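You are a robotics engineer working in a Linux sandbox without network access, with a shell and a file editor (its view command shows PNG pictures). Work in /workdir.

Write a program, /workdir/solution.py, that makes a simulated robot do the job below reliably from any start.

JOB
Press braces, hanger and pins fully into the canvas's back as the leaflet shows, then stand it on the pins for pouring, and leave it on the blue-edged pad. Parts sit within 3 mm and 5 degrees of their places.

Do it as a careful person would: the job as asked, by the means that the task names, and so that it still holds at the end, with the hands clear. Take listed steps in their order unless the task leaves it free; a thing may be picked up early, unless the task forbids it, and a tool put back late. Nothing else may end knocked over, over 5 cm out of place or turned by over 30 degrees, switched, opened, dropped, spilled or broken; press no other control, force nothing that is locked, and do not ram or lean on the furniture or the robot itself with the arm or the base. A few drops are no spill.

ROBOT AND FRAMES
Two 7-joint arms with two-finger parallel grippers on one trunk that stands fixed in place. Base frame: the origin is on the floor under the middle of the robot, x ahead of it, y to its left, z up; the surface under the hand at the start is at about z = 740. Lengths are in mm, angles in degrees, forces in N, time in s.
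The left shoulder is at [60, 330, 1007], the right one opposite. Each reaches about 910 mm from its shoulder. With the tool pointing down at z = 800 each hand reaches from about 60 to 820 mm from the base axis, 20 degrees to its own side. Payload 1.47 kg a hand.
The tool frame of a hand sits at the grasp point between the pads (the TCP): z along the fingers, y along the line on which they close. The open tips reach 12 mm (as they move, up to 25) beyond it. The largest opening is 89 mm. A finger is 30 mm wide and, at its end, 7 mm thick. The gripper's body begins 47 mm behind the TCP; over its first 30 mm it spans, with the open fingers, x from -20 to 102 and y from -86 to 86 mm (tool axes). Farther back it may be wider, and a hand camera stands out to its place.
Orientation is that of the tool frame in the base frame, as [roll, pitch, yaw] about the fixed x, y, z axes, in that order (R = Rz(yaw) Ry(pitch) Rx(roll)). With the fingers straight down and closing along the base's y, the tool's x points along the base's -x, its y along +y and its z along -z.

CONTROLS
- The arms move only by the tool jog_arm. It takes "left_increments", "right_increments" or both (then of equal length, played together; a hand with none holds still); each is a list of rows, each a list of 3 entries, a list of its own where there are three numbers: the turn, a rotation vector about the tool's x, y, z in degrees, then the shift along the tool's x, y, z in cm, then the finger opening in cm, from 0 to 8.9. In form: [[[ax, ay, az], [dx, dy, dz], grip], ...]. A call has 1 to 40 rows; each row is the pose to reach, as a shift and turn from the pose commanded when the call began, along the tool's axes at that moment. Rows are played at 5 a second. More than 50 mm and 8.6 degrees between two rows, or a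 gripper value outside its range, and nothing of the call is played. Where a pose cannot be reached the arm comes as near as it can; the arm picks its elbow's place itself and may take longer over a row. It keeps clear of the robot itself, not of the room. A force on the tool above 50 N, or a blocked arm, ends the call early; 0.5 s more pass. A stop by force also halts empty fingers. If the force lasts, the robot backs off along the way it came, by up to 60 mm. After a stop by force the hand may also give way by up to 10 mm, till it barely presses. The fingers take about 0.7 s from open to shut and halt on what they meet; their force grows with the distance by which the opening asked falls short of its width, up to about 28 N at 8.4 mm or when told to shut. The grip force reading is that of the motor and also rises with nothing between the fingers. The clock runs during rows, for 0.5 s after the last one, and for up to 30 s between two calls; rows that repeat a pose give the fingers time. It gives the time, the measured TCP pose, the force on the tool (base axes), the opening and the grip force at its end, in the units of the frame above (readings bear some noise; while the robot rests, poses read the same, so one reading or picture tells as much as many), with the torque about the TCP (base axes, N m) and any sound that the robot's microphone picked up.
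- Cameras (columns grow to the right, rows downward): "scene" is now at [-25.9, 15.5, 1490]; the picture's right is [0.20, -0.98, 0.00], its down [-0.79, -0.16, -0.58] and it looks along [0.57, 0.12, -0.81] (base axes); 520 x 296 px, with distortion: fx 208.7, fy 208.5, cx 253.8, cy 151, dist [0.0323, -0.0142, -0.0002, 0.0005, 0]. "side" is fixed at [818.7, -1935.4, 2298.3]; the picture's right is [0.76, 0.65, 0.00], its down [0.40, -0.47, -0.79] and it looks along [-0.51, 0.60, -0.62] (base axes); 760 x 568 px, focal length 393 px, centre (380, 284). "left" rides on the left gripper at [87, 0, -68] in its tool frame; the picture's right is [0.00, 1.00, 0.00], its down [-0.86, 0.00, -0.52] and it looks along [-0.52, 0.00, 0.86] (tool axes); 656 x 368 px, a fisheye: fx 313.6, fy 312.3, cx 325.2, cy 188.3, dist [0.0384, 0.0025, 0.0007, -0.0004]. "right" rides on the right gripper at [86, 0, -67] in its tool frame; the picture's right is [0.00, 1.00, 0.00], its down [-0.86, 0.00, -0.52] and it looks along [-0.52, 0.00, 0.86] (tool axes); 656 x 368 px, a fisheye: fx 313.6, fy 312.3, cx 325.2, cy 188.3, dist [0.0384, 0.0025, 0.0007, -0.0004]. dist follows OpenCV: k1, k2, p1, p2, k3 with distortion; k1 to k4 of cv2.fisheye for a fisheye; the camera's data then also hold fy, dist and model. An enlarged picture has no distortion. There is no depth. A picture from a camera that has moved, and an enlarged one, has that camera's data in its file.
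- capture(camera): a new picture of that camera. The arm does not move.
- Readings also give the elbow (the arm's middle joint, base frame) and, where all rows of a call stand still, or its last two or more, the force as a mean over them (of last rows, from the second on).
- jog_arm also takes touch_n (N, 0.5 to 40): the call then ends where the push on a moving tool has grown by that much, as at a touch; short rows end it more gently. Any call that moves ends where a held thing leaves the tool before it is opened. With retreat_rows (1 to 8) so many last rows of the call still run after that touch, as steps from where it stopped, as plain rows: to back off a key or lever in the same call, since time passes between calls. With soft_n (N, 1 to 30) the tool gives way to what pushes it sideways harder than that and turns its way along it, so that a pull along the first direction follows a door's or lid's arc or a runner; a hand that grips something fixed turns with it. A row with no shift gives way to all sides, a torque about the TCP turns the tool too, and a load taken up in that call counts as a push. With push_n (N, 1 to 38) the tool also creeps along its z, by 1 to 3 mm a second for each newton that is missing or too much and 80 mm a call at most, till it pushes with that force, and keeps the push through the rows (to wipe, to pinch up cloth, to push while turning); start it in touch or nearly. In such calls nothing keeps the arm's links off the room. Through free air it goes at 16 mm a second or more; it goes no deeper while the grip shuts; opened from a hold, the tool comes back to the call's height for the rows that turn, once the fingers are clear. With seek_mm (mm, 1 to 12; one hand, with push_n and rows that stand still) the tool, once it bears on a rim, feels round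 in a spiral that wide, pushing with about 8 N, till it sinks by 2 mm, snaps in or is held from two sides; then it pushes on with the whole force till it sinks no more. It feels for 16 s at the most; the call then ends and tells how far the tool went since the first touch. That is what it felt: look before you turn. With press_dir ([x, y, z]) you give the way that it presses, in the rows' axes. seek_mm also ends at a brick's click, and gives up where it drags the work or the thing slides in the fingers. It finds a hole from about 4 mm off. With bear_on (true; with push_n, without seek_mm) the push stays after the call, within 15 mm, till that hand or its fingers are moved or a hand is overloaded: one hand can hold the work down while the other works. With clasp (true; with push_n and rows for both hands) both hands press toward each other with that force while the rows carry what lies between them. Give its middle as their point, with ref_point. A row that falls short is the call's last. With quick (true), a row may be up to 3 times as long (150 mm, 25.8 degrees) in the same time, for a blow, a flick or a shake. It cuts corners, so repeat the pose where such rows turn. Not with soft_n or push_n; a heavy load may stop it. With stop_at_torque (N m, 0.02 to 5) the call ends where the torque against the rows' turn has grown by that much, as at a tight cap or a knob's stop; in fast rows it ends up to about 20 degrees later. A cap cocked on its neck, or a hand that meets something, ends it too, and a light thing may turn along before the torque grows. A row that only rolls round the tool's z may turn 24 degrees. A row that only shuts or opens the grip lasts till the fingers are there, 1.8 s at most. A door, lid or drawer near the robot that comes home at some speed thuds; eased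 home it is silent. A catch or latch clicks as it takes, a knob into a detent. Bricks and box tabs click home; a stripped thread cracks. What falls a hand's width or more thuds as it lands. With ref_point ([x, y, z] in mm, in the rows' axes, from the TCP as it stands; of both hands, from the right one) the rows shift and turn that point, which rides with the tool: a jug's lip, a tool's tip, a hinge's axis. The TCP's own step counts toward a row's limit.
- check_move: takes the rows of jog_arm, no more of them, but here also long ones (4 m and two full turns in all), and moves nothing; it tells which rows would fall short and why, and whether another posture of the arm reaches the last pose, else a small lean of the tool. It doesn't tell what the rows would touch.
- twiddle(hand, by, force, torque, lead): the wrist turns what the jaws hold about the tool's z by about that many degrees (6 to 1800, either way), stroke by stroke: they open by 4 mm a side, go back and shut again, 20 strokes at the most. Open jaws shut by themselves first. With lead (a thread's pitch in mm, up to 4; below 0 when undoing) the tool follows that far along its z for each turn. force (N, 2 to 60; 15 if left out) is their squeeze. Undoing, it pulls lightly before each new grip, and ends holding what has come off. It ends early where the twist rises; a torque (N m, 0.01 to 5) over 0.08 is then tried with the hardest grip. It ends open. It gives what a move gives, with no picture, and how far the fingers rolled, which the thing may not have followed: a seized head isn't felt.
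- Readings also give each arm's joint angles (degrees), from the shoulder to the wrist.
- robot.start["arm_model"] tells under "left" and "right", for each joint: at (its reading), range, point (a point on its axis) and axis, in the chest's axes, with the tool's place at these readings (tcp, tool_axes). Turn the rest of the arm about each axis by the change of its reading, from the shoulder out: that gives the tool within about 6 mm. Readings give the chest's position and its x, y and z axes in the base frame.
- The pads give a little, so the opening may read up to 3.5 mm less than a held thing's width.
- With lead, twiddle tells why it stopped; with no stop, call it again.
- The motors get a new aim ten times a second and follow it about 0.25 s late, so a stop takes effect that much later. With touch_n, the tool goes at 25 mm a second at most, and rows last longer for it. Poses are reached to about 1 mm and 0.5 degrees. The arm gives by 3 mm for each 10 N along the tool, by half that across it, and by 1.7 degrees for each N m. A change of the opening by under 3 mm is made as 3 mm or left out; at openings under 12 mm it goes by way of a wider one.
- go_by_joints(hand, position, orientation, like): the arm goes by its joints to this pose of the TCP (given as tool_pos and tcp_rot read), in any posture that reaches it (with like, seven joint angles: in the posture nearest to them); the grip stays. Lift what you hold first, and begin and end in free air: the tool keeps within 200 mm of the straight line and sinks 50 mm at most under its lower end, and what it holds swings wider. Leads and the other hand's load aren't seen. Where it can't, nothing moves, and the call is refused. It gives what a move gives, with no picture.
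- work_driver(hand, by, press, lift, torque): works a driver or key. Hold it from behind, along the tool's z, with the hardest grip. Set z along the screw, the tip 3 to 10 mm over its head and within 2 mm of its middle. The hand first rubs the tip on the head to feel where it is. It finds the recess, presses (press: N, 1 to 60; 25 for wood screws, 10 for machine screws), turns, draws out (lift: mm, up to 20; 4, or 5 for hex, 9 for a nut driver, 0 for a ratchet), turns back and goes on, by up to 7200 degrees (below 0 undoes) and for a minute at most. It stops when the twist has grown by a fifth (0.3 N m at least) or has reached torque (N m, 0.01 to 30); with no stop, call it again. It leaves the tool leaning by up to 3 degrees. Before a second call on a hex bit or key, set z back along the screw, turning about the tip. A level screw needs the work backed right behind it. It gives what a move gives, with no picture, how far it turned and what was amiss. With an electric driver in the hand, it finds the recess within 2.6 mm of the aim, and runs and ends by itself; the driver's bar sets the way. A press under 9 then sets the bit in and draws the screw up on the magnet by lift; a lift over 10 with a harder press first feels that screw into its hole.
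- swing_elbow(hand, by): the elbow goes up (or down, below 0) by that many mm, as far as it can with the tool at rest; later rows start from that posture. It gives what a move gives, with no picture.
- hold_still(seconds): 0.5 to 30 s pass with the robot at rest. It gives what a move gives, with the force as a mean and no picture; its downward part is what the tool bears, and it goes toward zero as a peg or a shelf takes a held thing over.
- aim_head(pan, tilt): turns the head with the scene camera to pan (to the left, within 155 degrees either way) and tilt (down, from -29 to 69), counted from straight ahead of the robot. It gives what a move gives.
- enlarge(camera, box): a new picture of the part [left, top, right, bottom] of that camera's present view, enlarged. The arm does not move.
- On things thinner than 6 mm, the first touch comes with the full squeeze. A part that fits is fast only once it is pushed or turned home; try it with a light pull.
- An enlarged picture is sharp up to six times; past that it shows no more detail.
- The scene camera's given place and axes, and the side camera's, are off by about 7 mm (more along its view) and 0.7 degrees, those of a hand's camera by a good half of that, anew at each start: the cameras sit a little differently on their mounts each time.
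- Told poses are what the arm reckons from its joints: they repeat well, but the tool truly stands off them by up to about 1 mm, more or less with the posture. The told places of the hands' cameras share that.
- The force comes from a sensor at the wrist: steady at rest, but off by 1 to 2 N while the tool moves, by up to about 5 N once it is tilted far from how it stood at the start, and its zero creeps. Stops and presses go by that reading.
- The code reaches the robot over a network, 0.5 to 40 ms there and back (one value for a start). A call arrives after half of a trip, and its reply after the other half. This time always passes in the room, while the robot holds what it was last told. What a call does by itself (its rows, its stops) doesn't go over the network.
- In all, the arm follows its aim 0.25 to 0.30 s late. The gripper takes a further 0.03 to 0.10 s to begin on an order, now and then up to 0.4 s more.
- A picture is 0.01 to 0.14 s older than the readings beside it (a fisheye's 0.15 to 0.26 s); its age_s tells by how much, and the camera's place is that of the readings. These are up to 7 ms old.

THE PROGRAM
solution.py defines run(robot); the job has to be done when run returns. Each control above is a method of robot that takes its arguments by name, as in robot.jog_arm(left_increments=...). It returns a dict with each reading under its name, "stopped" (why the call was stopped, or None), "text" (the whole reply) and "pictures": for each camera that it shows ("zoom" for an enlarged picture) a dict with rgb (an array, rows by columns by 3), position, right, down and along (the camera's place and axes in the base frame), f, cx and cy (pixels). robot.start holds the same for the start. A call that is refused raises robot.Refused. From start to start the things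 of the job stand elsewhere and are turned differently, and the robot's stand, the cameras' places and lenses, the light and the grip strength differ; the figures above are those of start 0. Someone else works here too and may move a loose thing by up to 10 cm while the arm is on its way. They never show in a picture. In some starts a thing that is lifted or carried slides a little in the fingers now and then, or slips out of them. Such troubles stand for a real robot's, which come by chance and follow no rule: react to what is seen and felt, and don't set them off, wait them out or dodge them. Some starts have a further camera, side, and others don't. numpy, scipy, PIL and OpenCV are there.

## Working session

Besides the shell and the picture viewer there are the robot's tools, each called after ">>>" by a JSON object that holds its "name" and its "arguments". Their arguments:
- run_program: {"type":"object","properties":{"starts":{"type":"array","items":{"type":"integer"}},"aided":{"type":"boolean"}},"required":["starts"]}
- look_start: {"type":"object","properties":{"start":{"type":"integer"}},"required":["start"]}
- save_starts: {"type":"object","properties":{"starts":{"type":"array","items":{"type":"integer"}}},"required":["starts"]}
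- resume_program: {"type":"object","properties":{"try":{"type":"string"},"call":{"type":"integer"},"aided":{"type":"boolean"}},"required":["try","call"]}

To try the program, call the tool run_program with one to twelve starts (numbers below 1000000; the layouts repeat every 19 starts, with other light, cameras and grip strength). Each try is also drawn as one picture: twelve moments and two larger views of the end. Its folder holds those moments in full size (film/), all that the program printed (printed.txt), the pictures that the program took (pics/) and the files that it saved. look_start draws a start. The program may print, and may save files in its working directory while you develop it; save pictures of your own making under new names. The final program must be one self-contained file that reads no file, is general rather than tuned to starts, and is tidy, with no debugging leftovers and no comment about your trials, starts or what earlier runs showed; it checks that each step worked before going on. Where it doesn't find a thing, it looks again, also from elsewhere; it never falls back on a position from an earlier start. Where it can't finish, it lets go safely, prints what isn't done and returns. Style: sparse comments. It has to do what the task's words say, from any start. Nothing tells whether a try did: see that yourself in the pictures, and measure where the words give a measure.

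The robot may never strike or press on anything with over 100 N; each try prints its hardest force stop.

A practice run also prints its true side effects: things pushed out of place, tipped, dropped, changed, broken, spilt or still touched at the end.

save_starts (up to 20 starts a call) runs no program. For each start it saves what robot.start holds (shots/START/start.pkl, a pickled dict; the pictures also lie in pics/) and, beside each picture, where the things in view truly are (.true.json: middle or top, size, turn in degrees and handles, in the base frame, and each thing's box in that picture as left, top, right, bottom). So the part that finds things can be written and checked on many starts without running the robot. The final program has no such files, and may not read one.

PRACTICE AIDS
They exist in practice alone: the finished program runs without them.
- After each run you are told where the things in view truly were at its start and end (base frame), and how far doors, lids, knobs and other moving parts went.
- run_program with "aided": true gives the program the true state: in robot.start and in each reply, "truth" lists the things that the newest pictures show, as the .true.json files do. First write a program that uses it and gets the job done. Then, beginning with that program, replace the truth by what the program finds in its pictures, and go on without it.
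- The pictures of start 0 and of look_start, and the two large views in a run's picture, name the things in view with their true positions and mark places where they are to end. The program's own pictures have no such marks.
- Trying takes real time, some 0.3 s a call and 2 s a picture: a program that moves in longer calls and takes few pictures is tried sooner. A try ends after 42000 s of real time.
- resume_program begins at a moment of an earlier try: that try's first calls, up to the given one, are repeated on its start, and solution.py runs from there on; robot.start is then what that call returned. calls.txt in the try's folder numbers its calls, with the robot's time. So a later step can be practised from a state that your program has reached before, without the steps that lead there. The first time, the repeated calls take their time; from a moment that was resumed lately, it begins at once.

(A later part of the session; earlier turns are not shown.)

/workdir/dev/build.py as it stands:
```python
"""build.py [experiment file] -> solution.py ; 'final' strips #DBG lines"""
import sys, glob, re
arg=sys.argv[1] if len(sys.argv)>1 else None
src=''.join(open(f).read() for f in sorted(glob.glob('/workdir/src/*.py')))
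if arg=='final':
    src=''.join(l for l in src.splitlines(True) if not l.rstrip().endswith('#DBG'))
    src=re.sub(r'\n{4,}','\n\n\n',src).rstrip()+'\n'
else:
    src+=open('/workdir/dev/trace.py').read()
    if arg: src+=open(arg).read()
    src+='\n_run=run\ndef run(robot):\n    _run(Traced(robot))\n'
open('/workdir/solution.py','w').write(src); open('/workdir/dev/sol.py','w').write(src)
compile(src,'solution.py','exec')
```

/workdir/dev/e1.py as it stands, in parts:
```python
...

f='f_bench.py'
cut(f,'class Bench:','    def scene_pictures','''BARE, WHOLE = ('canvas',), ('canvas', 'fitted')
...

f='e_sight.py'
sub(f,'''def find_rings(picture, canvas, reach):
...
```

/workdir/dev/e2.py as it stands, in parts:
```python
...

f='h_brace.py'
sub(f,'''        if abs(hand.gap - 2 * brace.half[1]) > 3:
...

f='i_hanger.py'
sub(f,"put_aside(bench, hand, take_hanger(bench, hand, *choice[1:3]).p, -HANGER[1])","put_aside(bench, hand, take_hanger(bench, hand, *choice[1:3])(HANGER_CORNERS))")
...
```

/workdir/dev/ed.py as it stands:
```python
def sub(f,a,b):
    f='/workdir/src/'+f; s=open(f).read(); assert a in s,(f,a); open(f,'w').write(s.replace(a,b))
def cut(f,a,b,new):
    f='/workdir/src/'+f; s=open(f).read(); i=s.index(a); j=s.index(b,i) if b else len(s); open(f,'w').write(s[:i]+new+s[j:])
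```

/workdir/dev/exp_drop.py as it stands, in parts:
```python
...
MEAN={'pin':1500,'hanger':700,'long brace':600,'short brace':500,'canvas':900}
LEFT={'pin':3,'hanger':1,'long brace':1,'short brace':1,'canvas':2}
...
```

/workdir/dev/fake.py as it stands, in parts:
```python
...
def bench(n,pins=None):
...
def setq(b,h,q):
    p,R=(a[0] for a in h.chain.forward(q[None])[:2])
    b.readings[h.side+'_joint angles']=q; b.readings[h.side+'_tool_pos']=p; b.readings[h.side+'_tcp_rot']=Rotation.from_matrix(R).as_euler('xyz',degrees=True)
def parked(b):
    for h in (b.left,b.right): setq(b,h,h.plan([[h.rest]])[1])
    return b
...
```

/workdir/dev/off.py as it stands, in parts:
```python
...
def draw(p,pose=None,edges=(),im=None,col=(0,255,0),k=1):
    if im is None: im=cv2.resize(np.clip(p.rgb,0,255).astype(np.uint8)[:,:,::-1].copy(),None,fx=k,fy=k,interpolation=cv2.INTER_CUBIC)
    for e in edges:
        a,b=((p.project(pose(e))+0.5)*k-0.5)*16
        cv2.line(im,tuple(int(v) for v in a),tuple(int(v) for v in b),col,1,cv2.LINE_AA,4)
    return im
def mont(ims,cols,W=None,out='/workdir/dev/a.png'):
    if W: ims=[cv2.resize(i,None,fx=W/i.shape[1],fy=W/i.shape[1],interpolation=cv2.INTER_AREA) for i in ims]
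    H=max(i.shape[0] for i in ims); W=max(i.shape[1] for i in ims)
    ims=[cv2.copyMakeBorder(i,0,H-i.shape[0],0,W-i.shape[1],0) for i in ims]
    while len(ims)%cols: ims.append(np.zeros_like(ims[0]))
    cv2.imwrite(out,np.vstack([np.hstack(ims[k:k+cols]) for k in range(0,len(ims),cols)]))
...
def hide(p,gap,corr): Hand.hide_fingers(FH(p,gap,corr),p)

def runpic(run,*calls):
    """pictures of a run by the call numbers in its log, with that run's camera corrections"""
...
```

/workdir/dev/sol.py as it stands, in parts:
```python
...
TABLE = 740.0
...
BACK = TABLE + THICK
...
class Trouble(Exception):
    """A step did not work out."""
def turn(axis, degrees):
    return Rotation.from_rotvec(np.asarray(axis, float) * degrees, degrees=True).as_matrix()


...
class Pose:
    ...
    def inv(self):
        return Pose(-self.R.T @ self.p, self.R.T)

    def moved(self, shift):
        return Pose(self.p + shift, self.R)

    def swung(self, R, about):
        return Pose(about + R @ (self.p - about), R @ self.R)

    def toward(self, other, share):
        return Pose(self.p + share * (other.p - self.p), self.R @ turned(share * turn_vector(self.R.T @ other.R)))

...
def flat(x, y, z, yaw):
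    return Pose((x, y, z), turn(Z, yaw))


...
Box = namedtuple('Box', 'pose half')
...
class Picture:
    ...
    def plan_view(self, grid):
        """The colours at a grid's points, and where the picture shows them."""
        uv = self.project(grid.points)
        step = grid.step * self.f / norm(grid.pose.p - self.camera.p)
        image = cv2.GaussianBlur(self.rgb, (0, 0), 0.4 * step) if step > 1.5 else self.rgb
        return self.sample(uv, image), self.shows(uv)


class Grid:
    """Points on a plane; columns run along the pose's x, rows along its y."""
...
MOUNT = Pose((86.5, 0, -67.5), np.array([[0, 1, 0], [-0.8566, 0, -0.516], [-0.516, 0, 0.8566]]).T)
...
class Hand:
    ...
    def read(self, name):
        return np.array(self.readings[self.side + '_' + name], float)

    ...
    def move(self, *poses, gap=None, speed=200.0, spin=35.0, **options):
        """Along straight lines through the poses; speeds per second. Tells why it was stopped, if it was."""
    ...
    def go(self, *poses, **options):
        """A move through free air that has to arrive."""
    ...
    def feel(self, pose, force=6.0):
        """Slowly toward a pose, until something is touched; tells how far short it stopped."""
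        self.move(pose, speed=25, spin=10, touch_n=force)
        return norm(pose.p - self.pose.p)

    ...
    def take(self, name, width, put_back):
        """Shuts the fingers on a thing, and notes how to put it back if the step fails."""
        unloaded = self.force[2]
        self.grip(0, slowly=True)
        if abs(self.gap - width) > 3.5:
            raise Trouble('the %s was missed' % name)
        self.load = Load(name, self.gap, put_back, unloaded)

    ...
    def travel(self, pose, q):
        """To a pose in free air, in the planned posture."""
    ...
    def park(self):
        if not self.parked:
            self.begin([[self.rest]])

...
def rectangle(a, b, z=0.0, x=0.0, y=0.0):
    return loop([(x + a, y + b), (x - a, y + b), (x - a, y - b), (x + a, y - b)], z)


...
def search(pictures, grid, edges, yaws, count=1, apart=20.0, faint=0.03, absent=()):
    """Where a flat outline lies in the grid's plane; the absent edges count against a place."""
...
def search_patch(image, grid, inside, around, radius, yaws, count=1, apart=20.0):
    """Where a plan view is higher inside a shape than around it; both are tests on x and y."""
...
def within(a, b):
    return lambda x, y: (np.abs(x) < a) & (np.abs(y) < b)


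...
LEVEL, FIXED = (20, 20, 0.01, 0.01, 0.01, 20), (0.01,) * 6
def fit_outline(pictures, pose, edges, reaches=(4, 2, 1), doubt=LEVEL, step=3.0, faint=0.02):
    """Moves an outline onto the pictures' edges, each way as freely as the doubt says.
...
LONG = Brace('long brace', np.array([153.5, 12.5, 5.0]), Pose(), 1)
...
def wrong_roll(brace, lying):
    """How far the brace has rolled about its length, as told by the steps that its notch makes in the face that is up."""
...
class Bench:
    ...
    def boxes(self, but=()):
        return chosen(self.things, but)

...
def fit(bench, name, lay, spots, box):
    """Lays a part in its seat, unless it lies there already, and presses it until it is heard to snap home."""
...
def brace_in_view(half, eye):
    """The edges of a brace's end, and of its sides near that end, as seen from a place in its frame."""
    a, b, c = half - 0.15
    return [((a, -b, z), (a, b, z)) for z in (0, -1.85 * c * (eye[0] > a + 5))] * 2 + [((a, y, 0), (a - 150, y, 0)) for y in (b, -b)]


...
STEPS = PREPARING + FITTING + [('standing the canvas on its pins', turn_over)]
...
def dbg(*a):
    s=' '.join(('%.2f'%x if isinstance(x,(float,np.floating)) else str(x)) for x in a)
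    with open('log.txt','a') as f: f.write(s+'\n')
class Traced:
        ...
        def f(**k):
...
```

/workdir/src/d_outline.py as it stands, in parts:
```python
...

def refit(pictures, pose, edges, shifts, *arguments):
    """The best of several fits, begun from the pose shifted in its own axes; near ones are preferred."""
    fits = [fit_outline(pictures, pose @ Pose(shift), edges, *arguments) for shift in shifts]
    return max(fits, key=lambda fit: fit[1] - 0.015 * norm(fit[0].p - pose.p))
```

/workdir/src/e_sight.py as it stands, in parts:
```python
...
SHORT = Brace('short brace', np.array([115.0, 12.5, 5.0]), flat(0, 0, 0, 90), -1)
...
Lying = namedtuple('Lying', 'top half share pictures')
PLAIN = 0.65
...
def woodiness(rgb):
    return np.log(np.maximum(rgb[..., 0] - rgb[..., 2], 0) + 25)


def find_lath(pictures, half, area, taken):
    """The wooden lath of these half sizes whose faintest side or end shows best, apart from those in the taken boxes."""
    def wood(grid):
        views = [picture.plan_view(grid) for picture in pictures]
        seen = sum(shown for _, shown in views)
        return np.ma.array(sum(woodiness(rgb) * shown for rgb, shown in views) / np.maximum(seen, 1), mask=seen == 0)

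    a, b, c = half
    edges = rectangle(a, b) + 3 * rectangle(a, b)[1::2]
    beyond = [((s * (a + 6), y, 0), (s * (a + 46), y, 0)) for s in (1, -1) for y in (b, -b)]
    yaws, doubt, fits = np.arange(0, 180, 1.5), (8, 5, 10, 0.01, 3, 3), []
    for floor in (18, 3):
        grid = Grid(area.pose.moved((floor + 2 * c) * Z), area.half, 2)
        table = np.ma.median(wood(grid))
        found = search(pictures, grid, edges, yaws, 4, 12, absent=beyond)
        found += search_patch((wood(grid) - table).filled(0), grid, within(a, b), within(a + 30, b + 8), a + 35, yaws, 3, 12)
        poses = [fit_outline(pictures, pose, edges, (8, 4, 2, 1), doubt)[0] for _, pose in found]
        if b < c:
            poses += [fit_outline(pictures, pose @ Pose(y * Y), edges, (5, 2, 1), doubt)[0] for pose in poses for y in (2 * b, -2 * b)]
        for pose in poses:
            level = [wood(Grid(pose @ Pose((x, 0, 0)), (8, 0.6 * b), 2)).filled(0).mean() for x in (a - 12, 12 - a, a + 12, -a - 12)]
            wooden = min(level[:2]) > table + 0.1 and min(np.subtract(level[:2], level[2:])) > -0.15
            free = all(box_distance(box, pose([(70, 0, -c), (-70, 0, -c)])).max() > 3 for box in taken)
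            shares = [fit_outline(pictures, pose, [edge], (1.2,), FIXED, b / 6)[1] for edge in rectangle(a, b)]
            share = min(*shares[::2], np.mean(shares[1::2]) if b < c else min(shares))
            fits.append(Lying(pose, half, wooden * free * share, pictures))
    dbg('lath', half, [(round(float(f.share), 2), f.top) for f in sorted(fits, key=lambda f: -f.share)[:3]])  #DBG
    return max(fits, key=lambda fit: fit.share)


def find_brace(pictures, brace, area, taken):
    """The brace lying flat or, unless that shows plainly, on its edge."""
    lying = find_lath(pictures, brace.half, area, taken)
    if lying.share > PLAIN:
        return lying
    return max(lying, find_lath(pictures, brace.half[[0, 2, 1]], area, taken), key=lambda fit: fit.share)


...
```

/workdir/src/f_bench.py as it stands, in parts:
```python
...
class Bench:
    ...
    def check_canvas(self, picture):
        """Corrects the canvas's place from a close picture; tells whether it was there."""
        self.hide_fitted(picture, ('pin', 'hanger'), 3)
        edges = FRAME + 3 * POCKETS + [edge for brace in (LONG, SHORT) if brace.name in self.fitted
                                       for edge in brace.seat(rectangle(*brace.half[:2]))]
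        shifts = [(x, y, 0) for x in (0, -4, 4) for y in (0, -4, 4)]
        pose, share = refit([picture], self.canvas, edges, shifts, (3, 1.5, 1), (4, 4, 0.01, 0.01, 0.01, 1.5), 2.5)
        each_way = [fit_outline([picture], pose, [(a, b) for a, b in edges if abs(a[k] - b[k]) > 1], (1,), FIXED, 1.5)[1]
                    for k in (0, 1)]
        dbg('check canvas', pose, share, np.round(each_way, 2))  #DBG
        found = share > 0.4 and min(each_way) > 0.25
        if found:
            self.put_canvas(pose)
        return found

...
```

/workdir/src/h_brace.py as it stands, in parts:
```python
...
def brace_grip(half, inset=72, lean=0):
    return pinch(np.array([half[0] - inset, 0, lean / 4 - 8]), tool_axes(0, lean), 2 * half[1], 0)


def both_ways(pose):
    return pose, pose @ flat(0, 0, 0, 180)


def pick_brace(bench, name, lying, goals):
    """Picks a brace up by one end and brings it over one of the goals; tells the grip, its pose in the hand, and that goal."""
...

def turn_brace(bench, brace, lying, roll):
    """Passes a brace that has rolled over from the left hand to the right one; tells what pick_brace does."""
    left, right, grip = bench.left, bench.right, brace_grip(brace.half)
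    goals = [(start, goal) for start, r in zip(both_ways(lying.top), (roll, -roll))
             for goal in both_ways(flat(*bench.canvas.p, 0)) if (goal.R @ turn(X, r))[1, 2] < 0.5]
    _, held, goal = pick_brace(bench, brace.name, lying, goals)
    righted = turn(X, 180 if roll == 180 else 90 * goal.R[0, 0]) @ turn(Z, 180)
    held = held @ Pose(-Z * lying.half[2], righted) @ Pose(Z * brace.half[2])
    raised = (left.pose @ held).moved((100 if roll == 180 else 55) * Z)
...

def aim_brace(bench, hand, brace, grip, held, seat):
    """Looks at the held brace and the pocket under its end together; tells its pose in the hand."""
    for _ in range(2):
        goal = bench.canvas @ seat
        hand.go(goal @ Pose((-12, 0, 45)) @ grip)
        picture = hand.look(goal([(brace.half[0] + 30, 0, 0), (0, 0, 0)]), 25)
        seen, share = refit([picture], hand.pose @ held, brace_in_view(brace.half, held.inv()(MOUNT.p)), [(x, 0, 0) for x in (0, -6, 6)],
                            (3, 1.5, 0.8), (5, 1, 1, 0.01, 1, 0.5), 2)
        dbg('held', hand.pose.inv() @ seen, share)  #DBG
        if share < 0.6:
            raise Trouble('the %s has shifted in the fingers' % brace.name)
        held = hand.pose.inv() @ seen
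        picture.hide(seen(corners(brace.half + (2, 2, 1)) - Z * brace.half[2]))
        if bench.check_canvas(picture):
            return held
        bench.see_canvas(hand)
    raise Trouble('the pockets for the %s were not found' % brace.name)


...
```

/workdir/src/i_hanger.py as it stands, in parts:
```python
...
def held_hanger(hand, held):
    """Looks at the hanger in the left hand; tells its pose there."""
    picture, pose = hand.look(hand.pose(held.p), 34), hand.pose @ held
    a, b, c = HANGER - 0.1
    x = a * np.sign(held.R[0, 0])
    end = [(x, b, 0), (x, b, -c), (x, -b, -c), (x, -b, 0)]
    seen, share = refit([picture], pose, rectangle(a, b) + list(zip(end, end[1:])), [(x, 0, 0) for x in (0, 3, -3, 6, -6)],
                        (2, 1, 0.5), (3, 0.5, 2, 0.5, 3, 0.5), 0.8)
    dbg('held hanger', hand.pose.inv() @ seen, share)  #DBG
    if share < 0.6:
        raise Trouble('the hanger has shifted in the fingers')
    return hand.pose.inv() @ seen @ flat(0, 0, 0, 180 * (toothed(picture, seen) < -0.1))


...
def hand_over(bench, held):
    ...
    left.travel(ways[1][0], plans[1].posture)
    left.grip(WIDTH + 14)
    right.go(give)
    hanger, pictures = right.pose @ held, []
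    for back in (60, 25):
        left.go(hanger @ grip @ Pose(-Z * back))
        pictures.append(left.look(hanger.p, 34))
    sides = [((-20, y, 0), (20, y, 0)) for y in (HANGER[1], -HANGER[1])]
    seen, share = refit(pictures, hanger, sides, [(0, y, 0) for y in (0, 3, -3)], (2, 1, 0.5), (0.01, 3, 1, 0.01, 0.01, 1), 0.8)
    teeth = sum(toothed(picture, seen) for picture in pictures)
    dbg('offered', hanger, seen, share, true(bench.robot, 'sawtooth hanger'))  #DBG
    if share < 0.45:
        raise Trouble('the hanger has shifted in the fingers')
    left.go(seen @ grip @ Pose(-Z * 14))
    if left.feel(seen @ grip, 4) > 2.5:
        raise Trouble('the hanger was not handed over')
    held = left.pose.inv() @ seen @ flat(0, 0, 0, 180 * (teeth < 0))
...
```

```bash
cd /workdir; cat > /tmp/e.py <<'E'
from ed import *
cut('e_sight.py','def find_lath(','def find_brace(','''def find_lath(pictures, half, area, taken):
    """The wooden lath of these half sizes whose faintest side or end shows best, apart from those in the taken boxes."""
    def wood(grid):
        views = [picture.plan_view(grid) for picture in pictures]
        seen = sum(shown for _, shown in views)
        return np.ma.array(sum(woodiness(rgb) * shown for rgb, shown in views) / np.maximum(seen, 1), mask=seen == 0)

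    def judged(pose, reaches, roll=0.01):
        pose, _ = fit_outline(pictures, pose, edges, reaches, (8, 5, 10, roll, 3, 3))
        level = [wood(Grid(pose @ Pose(x * X), (8, 0.6 * b), 2)).filled(0).mean()
                 for x in (a + 12, a - 12, a / 2, -a / 2, 12 - a, -12 - a)]
        wooden = min(level[1:-1]) > table + 0.1 and min(level[1] - level[0], level[-2] - level[-1]) > -0.15
        free = not any((np.abs(box.pose.inv()(pose([60 * X, -60 * X]))[:, :2]) < box.half[:2]).all() for box in taken)
        shares = [fit_outline(pictures, pose, [edge], (1.2,), FIXED, b / 6)[1] for edge in rectangle(a, b)]
        share = min(*shares[::2], np.mean(shares[1::2]) if b < c else min(shares))
        return Lying(pose, half, wooden * free * (share - roll / 60), pictures)

    a, b, c = half
    edges = rectangle(a, b) + 3 * rectangle(a, b)[1::2]
    beyond = [((s * (a + 6), y, 0), (s * (a + 46), y, 0)) for s in (1, -1) for y in (b, -b)]
    yaws, fits = np.arange(0, 180, 1.5), []
    for floor in (18, 3):
        grid = Grid(area.pose.moved((floor + 2 * c) * Z), area.half, 2)
        table = np.ma.median(wood(grid))
        found = search(pictures, grid, edges, yaws, 4, 12, absent=beyond)
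        found += search_patch((wood(grid) - table).filled(0), grid, within(a, b), within(a + 30, b + 8), a + 35, yaws, 3, 12)
        fits += [judged(pose, (8, 4, 2, 1)) for _, pose in found]
    if b < c:
        fits += [judged(fit.top @ Pose(y * Y), (5, 2, 1)) for fit in fits for y in (2 * b, -2 * b)]
    elif max(fit.share for fit in fits) < PLAIN:
        fits += [judged(fit.top @ Pose(-roll / 10 * Y, turn(X, roll)), (4, 2, 1), 6) for fit in fits if fit.share for roll in (22, -22)]
    dbg('lath', half, [(round(float(f.share), 2), f.top) for f in sorted(fits, key=lambda f: -f.share)[:3]])  #DBG
    return max(fits, key=lambda fit: fit.share)


''')
E
cd dev; ./py /tmp/e.py; cd ..; python3 dev/build.py; grep -n ' pic \|^lath \[153.5  12' runs/053_start83/log.txt | cut -c1-70 | head -32 | tr '\n' ' '; cat > /tmp/v.py <<'E'
from off import *
p,=runpic('052_start76',415)
tool=p.told@MOUNT.inv()
ims=[]
for x in (-48.8,-43):
    pose=tool@Pose((x,-1.2 if x<-45 else 0,16.1),turn(X,180))
    ims.append(draw(p,pose,brace_in_view(SHORT.half,pose.inv()(p.camera.p))))
ims.append(draw(p))
mont(ims,3)
E
dev/py /tmp/v.py
```

```text
5:  #206 pic {'camera': 'left', 'box': [152, 29, 497, 325]} 9:  #211 pic {'camera': 'left', 'box': [156, 32, 496, 323]} 12:  #215 pic {'camera': 'left', 'box': [195, 3, 456, 350]} 13:lath [153.5  12.5   5. ] [(0.37, <[578.2 208.4 773.9] [  0.    0.2  16:  #218 pic {'camera': 'left', 'box': [260, 46, 390, 305]} 19:  #222 pic {'camera': 'left', 'box': [206, 32, 447, 321]} 22:  #226 pic {'camera': 'left', 'box': [274, 25, 378, 327]} 23:lath [153.5  12.5   5. ] [(0.4, <[598.  231.9 774.2] [   0.    -2.4 30:  #233 pic {'camera': 'right', 'box': [82, 0, 568, 368]} 33:  #237 pic {'camera': 'right', 'box': [88, 0, 563, 368]} 36:  #241 pic {'camera': 'right',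 'box': [114, 0, 537, 368]} 37:lath [153.5  12.5   5. ] [(0.0, <[686.9 -14.1 770. ] [ 0.  -0.4 82. 44:  #248 pic {'camera': 'left', 'box': [144, 0, 509, 367]} 47:  #252 pic {'camera': 'left', 'box': [157, 0, 496, 357]} 50:  #256 pic {'camera': 'left', 'box': [173, 0, 482, 368]} 51:lath [153.5  12.5   5. ] [(0.03, <[518.9 707.6 763.5] [-0.  -0.2  0 55:  #260 pic {'camera': 'left', 'box': [195, 37, 460, 317]} 58:  #264 pic {'camera': 'left', 'box': [207, 33, 446, 321]} 60:  #267 pic {'camera': 'left', 'box': [203, 24, 449, 327]} 61:lath [153.5  12.5   5. ] [(0.02, <[507.2 702.8 755.7] [ 0.  -1.1 -0 67:  #273 pic {'camera': 'right', 'box': [146, 24, 501, 334]} 71:  #278 pic {'camera': 'right', 'box': [149, 28, 498, 330]} 74:  #282 pic {'camera': 'right', 'box': [188, 1, 460, 356]} 75:lath [153.5  12.5   5. ] [(0.31, <[ 657.3 -238.   771.4] [0.  2.5 0 79:  #286 pic {'camera': 'right', 'box': [240, 40, 411, 316]} 82:  #290 pic {'camera': 'right', 'box': [247, 41, 405, 314]} 84:  #293 pic {'camera': 'right', 'box': [257, 22, 394, 334]} 85:lath [153.5  12.5   5. ] [(0.29, <[ 650.2 -228.4  772.4] [ 0. -4.   96:  #301 pic {'camera': 'left', 'box': [270, 0, 389, 336]} 118:  #323 pic {'camera': 'left', 'box': [145, 5, 504, 349]} 124:  #326 pic {'camera': 'left', 'box': [147, 4, 506, 348]} 131:  #330 pic {'camera': 'left', 'box': [153, 30, 497, 325]} 
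```

View /workdir/dev/a.png

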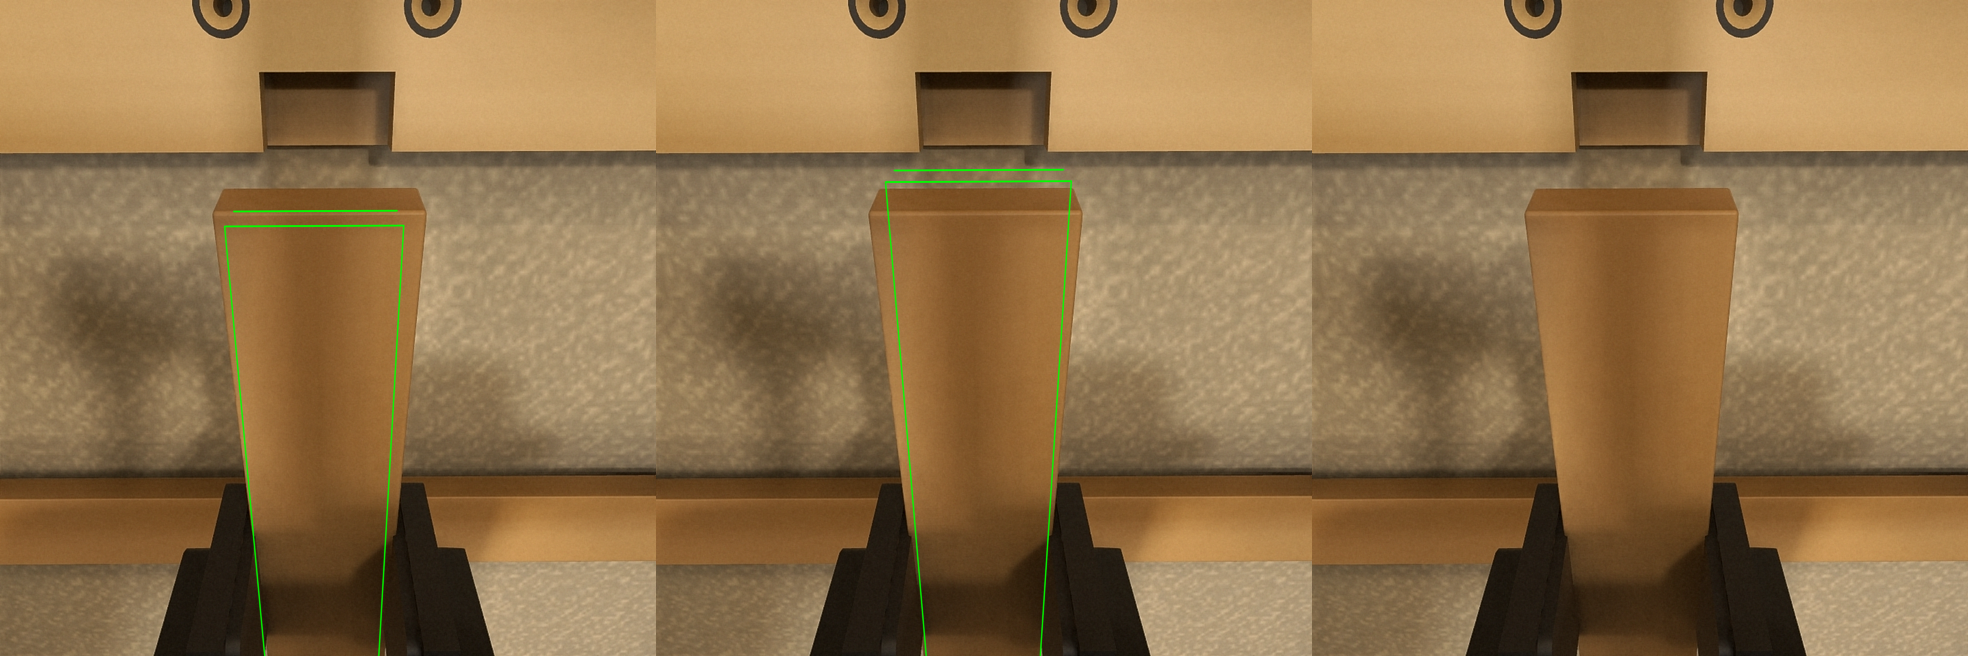

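```bash
cd /workdir; grep -n 'refit(' src/*.py | cut -c1-220; cat > /tmp/e.py <<'E'
from ed import *
sub('d_outline.py','''"""The best of several fits, begun from the pose shifted in its own axes; near ones are preferred."""
    fits = [fit_outline(pictures, pose @ Pose(shift), edges, *arguments) for shift in shifts]''','''"""The best of several fits, begun from poses given in the frame of the expected one; near ones are preferred."""
    fits = [fit_outline(pictures, pose @ start, edges, *arguments) for start in starts]''')
sub('d_outline.py','def refit(pictures, pose, edges, shifts,','def refit(pictures, pose, edges, starts,')
sub('f_bench.py','''        shifts = [(x, y, 0) for x in (0, -4, 4) for y in (0, -4, 4)]
        pose, share = refit([picture], self.canvas, edges, shifts,''','''        starts = [Pose((x, y, 0)) for x in (0, -4, 4) for y in (0, -4, 4)]
        pose, share = refit([picture], self.canvas, edges, starts,''')
sub('i_hanger.py','[(x, 0, 0) for x in (0, 3, -3, 6, -6)]','[Pose(x * X) for x in (0, 3, -3, 6, -6)]')
sub('i_hanger.py','[(0, y, 0) for y in (0, 3, -3)]','[Pose(y * Y) for y in (0, 3, -3)]')
sub('h_brace.py','''        seen, share = refit([picture], hand.pose @ held, brace_in_view(brace.half, held.inv()(MOUNT.p)), [(x, 0, 0) for x in (0, -6, 6)],
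                            (3, 1.5, 0.8), (5, 1, 1, 0.01, 1, 0.5), 2)
''','''        starts = [Pose(x * X).swung(turn(Y, a), held.inv()(20 * Z)) for x in (0, -6, 6) for a in (0, -5, 5, -10, 10)]
        seen, share = refit([picture], hand.pose @ held, brace_in_view(brace.half, held.inv()(MOUNT.p)), starts,
                            (3, 1.5, 0.8), (5, 1, 1, 0.01, 1, 0.5), 2)
''')
E
cd dev; ./py /tmp/e.py; cd ..; python3 dev/build.py; cat > /tmp/v.py <<'E'
from off import *
import re
for r,c in (('052_start76',415),('050_start76',395)):
    p,=runpic(r,c)
    if r[2]=='2':
        st=open('/workdir/runs/050_start76/state293.py').read(); corr=eval(re.findall(r'b\.right\.correction=(.*)',st)[0]); p.camera=p.told@corr
    hide(p,25,p.told.inv()@p.camera)
    tool=p.told@MOUNT.inv(); held=Pose((-43,0,16),turn(X,180))
    fs=[]
    for x in (0,-6,6):
        for a in (0,-5,5,-10,10):
            s,sh=fit_outline([p],tool@held@Pose(x*X).swung(turn(Y,a),held.inv()(20*Z)),brace_in_view(SHORT.half,held.inv()(MOUNT.p)),(3,1.5,0.8),(5,1,1,.01,1,.5),2)
            fs.append((round(sh,2),x,a,tool.inv()@s))
    print(sorted(fs,key=lambda f:-f[0])[:4])
st=open('/workdir/runs/050_start83/state167.py').read()
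pad=eval(re.findall(r'b\.pad=(.*)',st)[0]); th=eval(re.findall(r'b\.things\.update\((.*)\)',st)[0])
for cs,area in (((206,211,215),Box(pad@Pose((10,340,0)),(270,200))),((218,222,226),Box(flat(578,208,TABLE,167),(223,70))),((273,278,282),Box(pad@Pose((10,-340,0)),(270,200)))):
    ps=runpic('053_start83',*cs)
    for p in ps: hide(p,89,p.told.inv()@p.camera)
    t=time.time(); l=find_brace(ps,LONG,area,[th['short brace']]); print(l[:3],wrong_roll(LONG,l),time.time()-t)
E
dev/py /tmp/v.py | cut -c1-330
```

```text
src/d_outline.py:147:def refit(pictures, pose, edges, shifts, *arguments):
src/f_bench.py:144:        pose, share = refit([picture], self.canvas, edges, shifts, (3, 1.5, 1), (4, 4, 0.01, 0.01, 0.01, 1.5), 2.5)
src/h_brace.py:92:        seen, share = refit([picture], hand.pose @ held, brace_in_view(brace.half, held.inv()(MOUNT.p)), [(x, 0, 0) for x in (0, -6, 6)],
src/i_hanger.py:82:    seen, share = refit([picture], pose, rectangle(a, b) + list(zip(end, end[1:])), [(x, 0, 0) for x in (0, 3, -3, 6, -6)],
src/i_hanger.py:129:    seen, share = refit(pictures, hanger, sides, [(0, y, 0) for y in (0, 3, -3)], (2, 1, 0.5), (0.01, 3, 1, 0.01, 0.01, 1), 0.8)
[(0.88, 0, -10, <[-42.6  -0.1  22.8] [180.   10.2  -0.1]>), (0.7, 6, -10, <[-37.5  -0.2  22. ] [180.   10.3  -0. ]>), (0.68, 0, -5, <[-41.6   0.2  19.2] [-180.     5.9    0.1]>), (0.59, 0, 0, <[-43.5   0.7  15.7] [-180.     0.6    0.4]>)]
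[(0.64, 0, 5, <[-42.    0.2  11.9] [180.   -5.    0.1]>), (0.62, 0, 10, <[-41.2   0.2   8.1] [180.   -8.8   0.1]>), (0.61, -6, 0, <[-50.6   0.1  16.2] [180.   -0.5   0. ]>), (0.59, 0, 0, <[-42.6   0.1  16.2] [180.   -0.6   0. ]>)]
lath [153.5  12.5   5. ] [(0.79, <[582.1 204.5 772.4] [-22.4  -7.1 164.6]>), (0.43, <[581.4 204.6 772.2] [-22.5  -6.1 164.9]>), (0.37, <[578.2 208.5 773.6] [  0.    0.1 167.1]>)]
notch 0 [0.84, 1.16]
(<[582.1 204.5 772.4] [-22.4  -7.1 164.6]>, array([153.5,  12.5,   5. ]), np.float64(0.7882221625217896)) 0 6.719080924987793
lath [153.5  12.5   5. ] [(0.46, <[582.7 204.7 771.5] [ 22.2   6.9 -15.6]>), (0.45, <[582.6 204.7 771.4] [ 22.1   6.8 -15.6]>), (0.45, <[582.6 204.7 771.4] [ 22.1   6.8 -15.6]>)]
lath [153.5   5.   12.5] [(0.24, <[580.9 198.5 771. ] [  0.    7.8 -15.6]>), (0.24, <[577.8 199.3 769.3] [ -0.    4.3 -15.5]>), (0.24, <[577.8 199.3 769.3] [ -0.    4.3 -15.5]>)]
notch 0 [1.22, 0.77, 0.93]
(<[582.7 204.7 771.5] [ 22.2   6.9 -15.6]>, array([153.5,  12.5,   5. ]), np.float64(0.4643488138275209)) 0 15.25358772277832
lath [153.5  12.5   5. ] [(0.29, <[ 657.7 -237.4  772.3] [0.  3.2 0.8]>), (0.28, <[ 654.5 -237.9  771.9] [-7.6  0.2 -0.1]>), (0.16, <[ 653.2 -239.6  771.3] [14.8 -1.1 -0.6]>)]
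lath [153.5   5.   12.5] [(0.1, <[ 636.7 -202.7  758.2] [  -0.    -0.5 -180. ]>), (0.07, <[ 665.8 -224.7  740.6] [ 0.   0.2 -0.1]>), (0.06, <[ 665.6 -235.5  740.5] [ 0.  -0.3 -0.2]>)]
notch 0 [0.02, 0.02]
(<[ 657.7 -237.4  772.3] [0.  3.2 0.8]>, array([153.5,  12.5,   5. ]), np.float64(0.287462212423627)) 180 13.361701011657715
```

```bash
cd /workdir; cat dev/fake.py | head -40; grep -B12 'hands cannot meet' runs/053_start83/log.txt | grep '#' | tail -3 | cut -c1-150
```

```text
from off import *
import pickle
class Fake:
    def __init__(s,n): s.start=pickle.load(open('/workdir/shots/%d/start.pkl'%(n%19),'rb')); s.truth=None
def bench(n,pins=None):
    b=Bench(Fake(n)); T=truth(n)
    b.pad=flat(*T['blue-edged pad'][0][0],0)
    c,yaw,_=T.get('leaflet',[(b.pad.p+(285,0,133),-90,0)])[0]; foot=flat(*c,yaw); b.put_leaflet(flat(*(c-turn(Z,yaw)@SHEET((0,150,0)))[:2],TABLE,yaw))
    c,yaw,_=T['pin block'][0]; b.things['block']=Box(flat(*c,yaw),np.array([55.,90,10]))
    c,yaw,_=T.get('brace rest',[(b.pad.p+(0,340,10),-90,0)])[0]; b.things['rest']=Box(flat(*c,yaw),np.array([56.,112,10]))
    if pins: b.put_pins(pins)
    b.put_canvas(work_place(b,90))
    return b
def scan_pins(n):
    import os
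    d='/workdir/runs/010_start%d'%n; f=d+'/pins.pkl'
    if not os.path.exists(f):
        F=sorted(glob.glob(d+'/pics/*zoom.png'))[-4:-1]; cal=pickle.load(open(d+'/cal.pkl','rb')); P=[load(x,Pose(cal[2],cal[3])) for x in F]
        pad=flat(*truth(n)['blue-edged pad'][0][0],0); old=sol.dbg; sol.dbg=lambda*a:None
        pins=find_pins(P,Box(pad@Pose((10,-340,0)),(270,200))); sol.dbg=old
        pickle.dump([(p.p,p.R) for p in pins],open(f,'wb'))
    return [Pose(*p) for p in pickle.load(open(f,'rb'))]
def setq(b,h,q):
    p,R=(a[0] for a in h.chain.forward(q[None])[:2])
    b.readings[h.side+'_joint angles']=q; b.readings[h.side+'_tool_pos']=p; b.readings[h.side+'_tcp_rot']=Rotation.from_matrix(R).as_euler('xyz',degrees=True)
def parked(b):
    for h in (b.left,b.right): setq(b,h,h.plan([[h.rest]])[1])
    return b
def benchof(run,state):
    b=Bench(Fake(int(run.split('start')[1]))); b.readings.update(left_gripper_force=0,right_gripper_force=0)
    g=dict(globals()); exec(open('/workdir/runs/%s/state%d.py'%(run,state)).read(),g); g['restore'](b)
    return parked(b)
  #304 456s jog l [679.6, 236.8, 786.8] [180.0, 2.4, 2.8] F [-0.7, -0.2, 0.8] g 35.50 q [10, 44, -2, 83, 2, 55, 10] {'touch_n': 4}  
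  #305 460s jog l [679.7, 236.7, 786.7] [180.0, 2.4, 2.8] F [-1.1, -0.2, 0.7] g 24.80 q [10, 44, -2, 83, 2, 55, 10]   
  #306 464s jog l [666.9, -30.9, 813.0] [179.9, -0.1, 0.1] F [-0.5, -0.2, -0.3] g 24.80 q [30, 61, 1, 50, 0, 70, 31]   
```

```bash
cd /workdir; cat > /tmp/e.py <<'E'
from ed import *
cut('h_brace.py','def turn_brace(','def aim_brace(','''def plan_meeting(bench, brace, held, roll):
    """Poses by which the left hand offers the brace's proper face and the right one takes it to its seat."""
    left, right, now = bench.left, bench.right, bench.left.pose @ held
    between = (bench.canvas.p + bench.pad.p) / 2 * (0.85, 0.5, 0) + (0, 20, BACK + (135 if roll == 180 else 90))
    for yaw, more, seat in product((0, 25, -25, 50, -50), (0, 12, -12), both_ways(bench.canvas @ brace.seat)):
        offered = Pose(between, turn(Z, yaw) @ turn(X, more - abs(roll) / 2) @ now.R)
        upright, over = flat(*between[:2], BACK + 70, offered.yaw), seat.moved(40 * Z)
        giving = [now.toward(offered, k / 4) @ held.inv() for k in range(5)]
        taking = [offered @ Pose(90 * Z), *(offered.toward(upright, k / 3) for k in range(3)),
                  *(upright.toward(over, k / 5) for k in range(6)), seat]
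        taking = [pose @ brace_grip(brace.half) for pose in taking]
        plan = left.plan([giving], gap=40) and right.plan([taking], gap=40)
        if plan:
            dbg('meeting', roll, yaw, more, plan)  #DBG
            return giving, taking, plan.posture, seat
    raise Trouble('the hands cannot meet')


def turn_brace(bench, brace, lying, roll):
    """Passes a brace that has rolled over from the left hand to the right one; tells what pick_brace does."""
    left, right, grip, width = bench.left, bench.right, brace_grip(brace.half), 2 * brace.half[1]
    goals = [(start, goal) for start, r in zip(both_ways(lying.top), (roll, -roll))
             for goal in both_ways(flat(*bench.canvas.p, 0)) if (goal.R @ turn(X, r))[1, 2] < 0.5]
    _, held, goal = pick_brace(bench, brace.name, lying, goals)
    righted = turn(X, 180 if roll == 180 else 90 * goal.R[0, 0]) @ turn(Z, 180)
    held = held @ Pose(-Z * lying.half[2], righted) @ Pose(Z * brace.half[2])
    giving, taking, posture, seat = plan_meeting(bench, brace, held, roll)
    left.go(*giving, speed=120, spin=30)
    right.travel(taking[0], posture)
    right.grip(width + 16)
    offered = left.pose @ held
    right.go(offered @ Pose(20 * Z) @ grip)
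    if right.feel(offered @ grip, 4) > 2.5:
        raise Trouble('the %s was not handed over' % brace.name)
    right.take(brace.name, width, lambda: right.move(taking[-2]) or right.feel(taking[-1], 4))
    held = right.pose.inv() @ offered
    left.grip(left.gap + 16)
    left.go(left.pose @ Pose(-90 * Z), speed=100)
    left.park()
    right.go(*taking[2:-1], speed=120, spin=30)
    return grip, held, seat


''')
E
cd dev; ./py /tmp/e.py; cd ..; python3 dev/build.py; cat > /tmp/m.py <<'E'
from fake import *
from multiprocessing import Pool
def one(n):
    b=parked(bench(n)); out=[]; got=[]
    sol.dbg=lambda *a: got.append(a)
    for br,roll,yaw in product((LONG,SHORT),(180,90),(0,180)):
        half=br.half if roll==180 else br.half[[0,2,1]]
        grip=brace_grip(half); goal=flat(*b.canvas.p[:2],BACK+24+2*half[2],yaw)
        f=b.left.plan([[goal@grip,flat(*b.canvas.p,yaw)@grip]],gap=36)
        if not f: out.append('  -  '); continue
        setq(b,b.left,f.posture)
        righted = turn(X, 180 if roll == 180 else 90 * goal.R[0, 0]) @ turn(Z, 180)
        held=grip.inv()@Pose(-Z*half[2],righted)@Pose(Z*5)
        try: plan_meeting(b,br,held,roll); out.append('%d,%d/%.0f'%(got[-1][2],got[-1][3],got[-1][4].cost))
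        except Trouble: out.append('FAIL')
    return '%2d %s '%(n,b.canvas.p[:2].round())+' '.join('%9s'%o for o in out)
print('\n'.join(Pool(8).map(one,range(19))))
E
time dev/py /tmp/m.py
```

```text
 0 [486. 150.] -25,-12/4     0,0/1   -25,0/1     0,0/1   -25,0/3     0,0/1   -25,0/1     0,0/0
 1 [436. 140.]    25,0/2     0,0/1     0,0/2     0,0/0   -25,0/5     0,0/1   -25,0/1     0,0/1
 2 [506.  20.]     0,0/2     0,0/1     0,0/2     0,0/0     0,0/5    0,12/1     0,0/2     0,0/3
 3 [586. -30.]   -25,0/2    0,12/1    50,0/2     0,0/0     0,0/5    0,12/1     0,0/5     0,0/1
 4 [586. 120.]  50,-12/3    0,12/1    50,0/2     0,0/0   0,-12/3    0,12/1    25,0/3     0,0/1
 5 [586. 130.]  50,-12/3    0,12/1    50,0/2     0,0/0   0,-12/3    0,12/1    0,12/2     0,0/1
 6 [636.  50.]      FAIL    0,12/1    50,0/2     0,0/1   0,-12/3    0,12/1     0,0/2     0,0/1
 7 [586. -30.]   -25,0/2    0,12/1    50,0/2     0,0/0     0,0/5    0,12/1     0,0/5     0,0/1
 8 [536. 130.]    50,0/3     0,0/1    50,0/3     0,0/0   -25,0/2    0,12/1    25,0/3     0,0/0
 9 [506.  20.]     0,0/2     0,0/1     0,0/2     0,0/0     0,0/5    0,12/1     0,0/2     0,0/1
10 [636. -40.]       -      0,12/1       -       0,0/1       -      0,12/1       -       0,0/1
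11 [456. 120.]   0,-12/2     0,0/1     0,0/2     0,0/0   -25,0/5     0,0/1   -25,0/1     0,0/0
12 [536.  20.]     0,0/2    0,12/1     0,0/2     0,0/0     0,0/4    0,12/1     0,0/3     0,0/1
13 [536. 110.]   -25,0/3     0,0/1   -25,0/1     0,0/1   -25,0/2    0,12/1    25,0/3     0,0/1
14 [456. 120.]   0,-12/2     0,0/1     0,0/2     0,0/0   -25,0/5     0,0/1   -25,0/1     0,0/0
15 [516. -20.]     0,0/5     0,0/1     0,0/2     0,0/0     0,0/5     0,0/1     0,0/2     0,0/1
16 [516.  20.]     0,0/2    0,12/1     0,0/2     0,0/0     0,0/4    0,12/1     0,0/2     0,0/1
17 [536.  80.]   -25,0/3    0,12/1   -25,0/1     0,0/0   -25,0/2    0,12/1    25,0/3     0,0/1
18 [506.  20.]     0,0/2     0,0/1     0,0/2     0,0/0     0,0/5    0,12/1     0,0/2     0,0/1
real	0m40.308s
user	1m18.360s
sys	0m0.170s
```

```bash
cd /workdir; cat > /tmp/e.py <<'E'
from ed import *
sub('h_brace.py','''    between = (bench.canvas.p + bench.pad.p) / 2 * (0.85, 0.5, 0) + (0, 20, BACK + (135 if roll == 180 else 90))
''','''    between = (min(bench.pad.p[0] - 100, 550), 40, BACK + (135 if roll == 180 else 90))
''')
E
cd dev; ./py /tmp/e.py; cd ..; python3 dev/build.py; dev/py /tmp/m.py | grep -c FAIL; cat dev/exp_drop.py > dev/exp_drop_brace.py; cat >> dev/exp_drop_brace.py <<'E'
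MEAN.update({'long brace':300,'short brace':250}); LEFT.update({'long brace':2,'short brace':2,'canvas':0})
del STEPS[9:]
E
python3 dev/build.py dev/exp_drop_brace.py
```

```text
6
```

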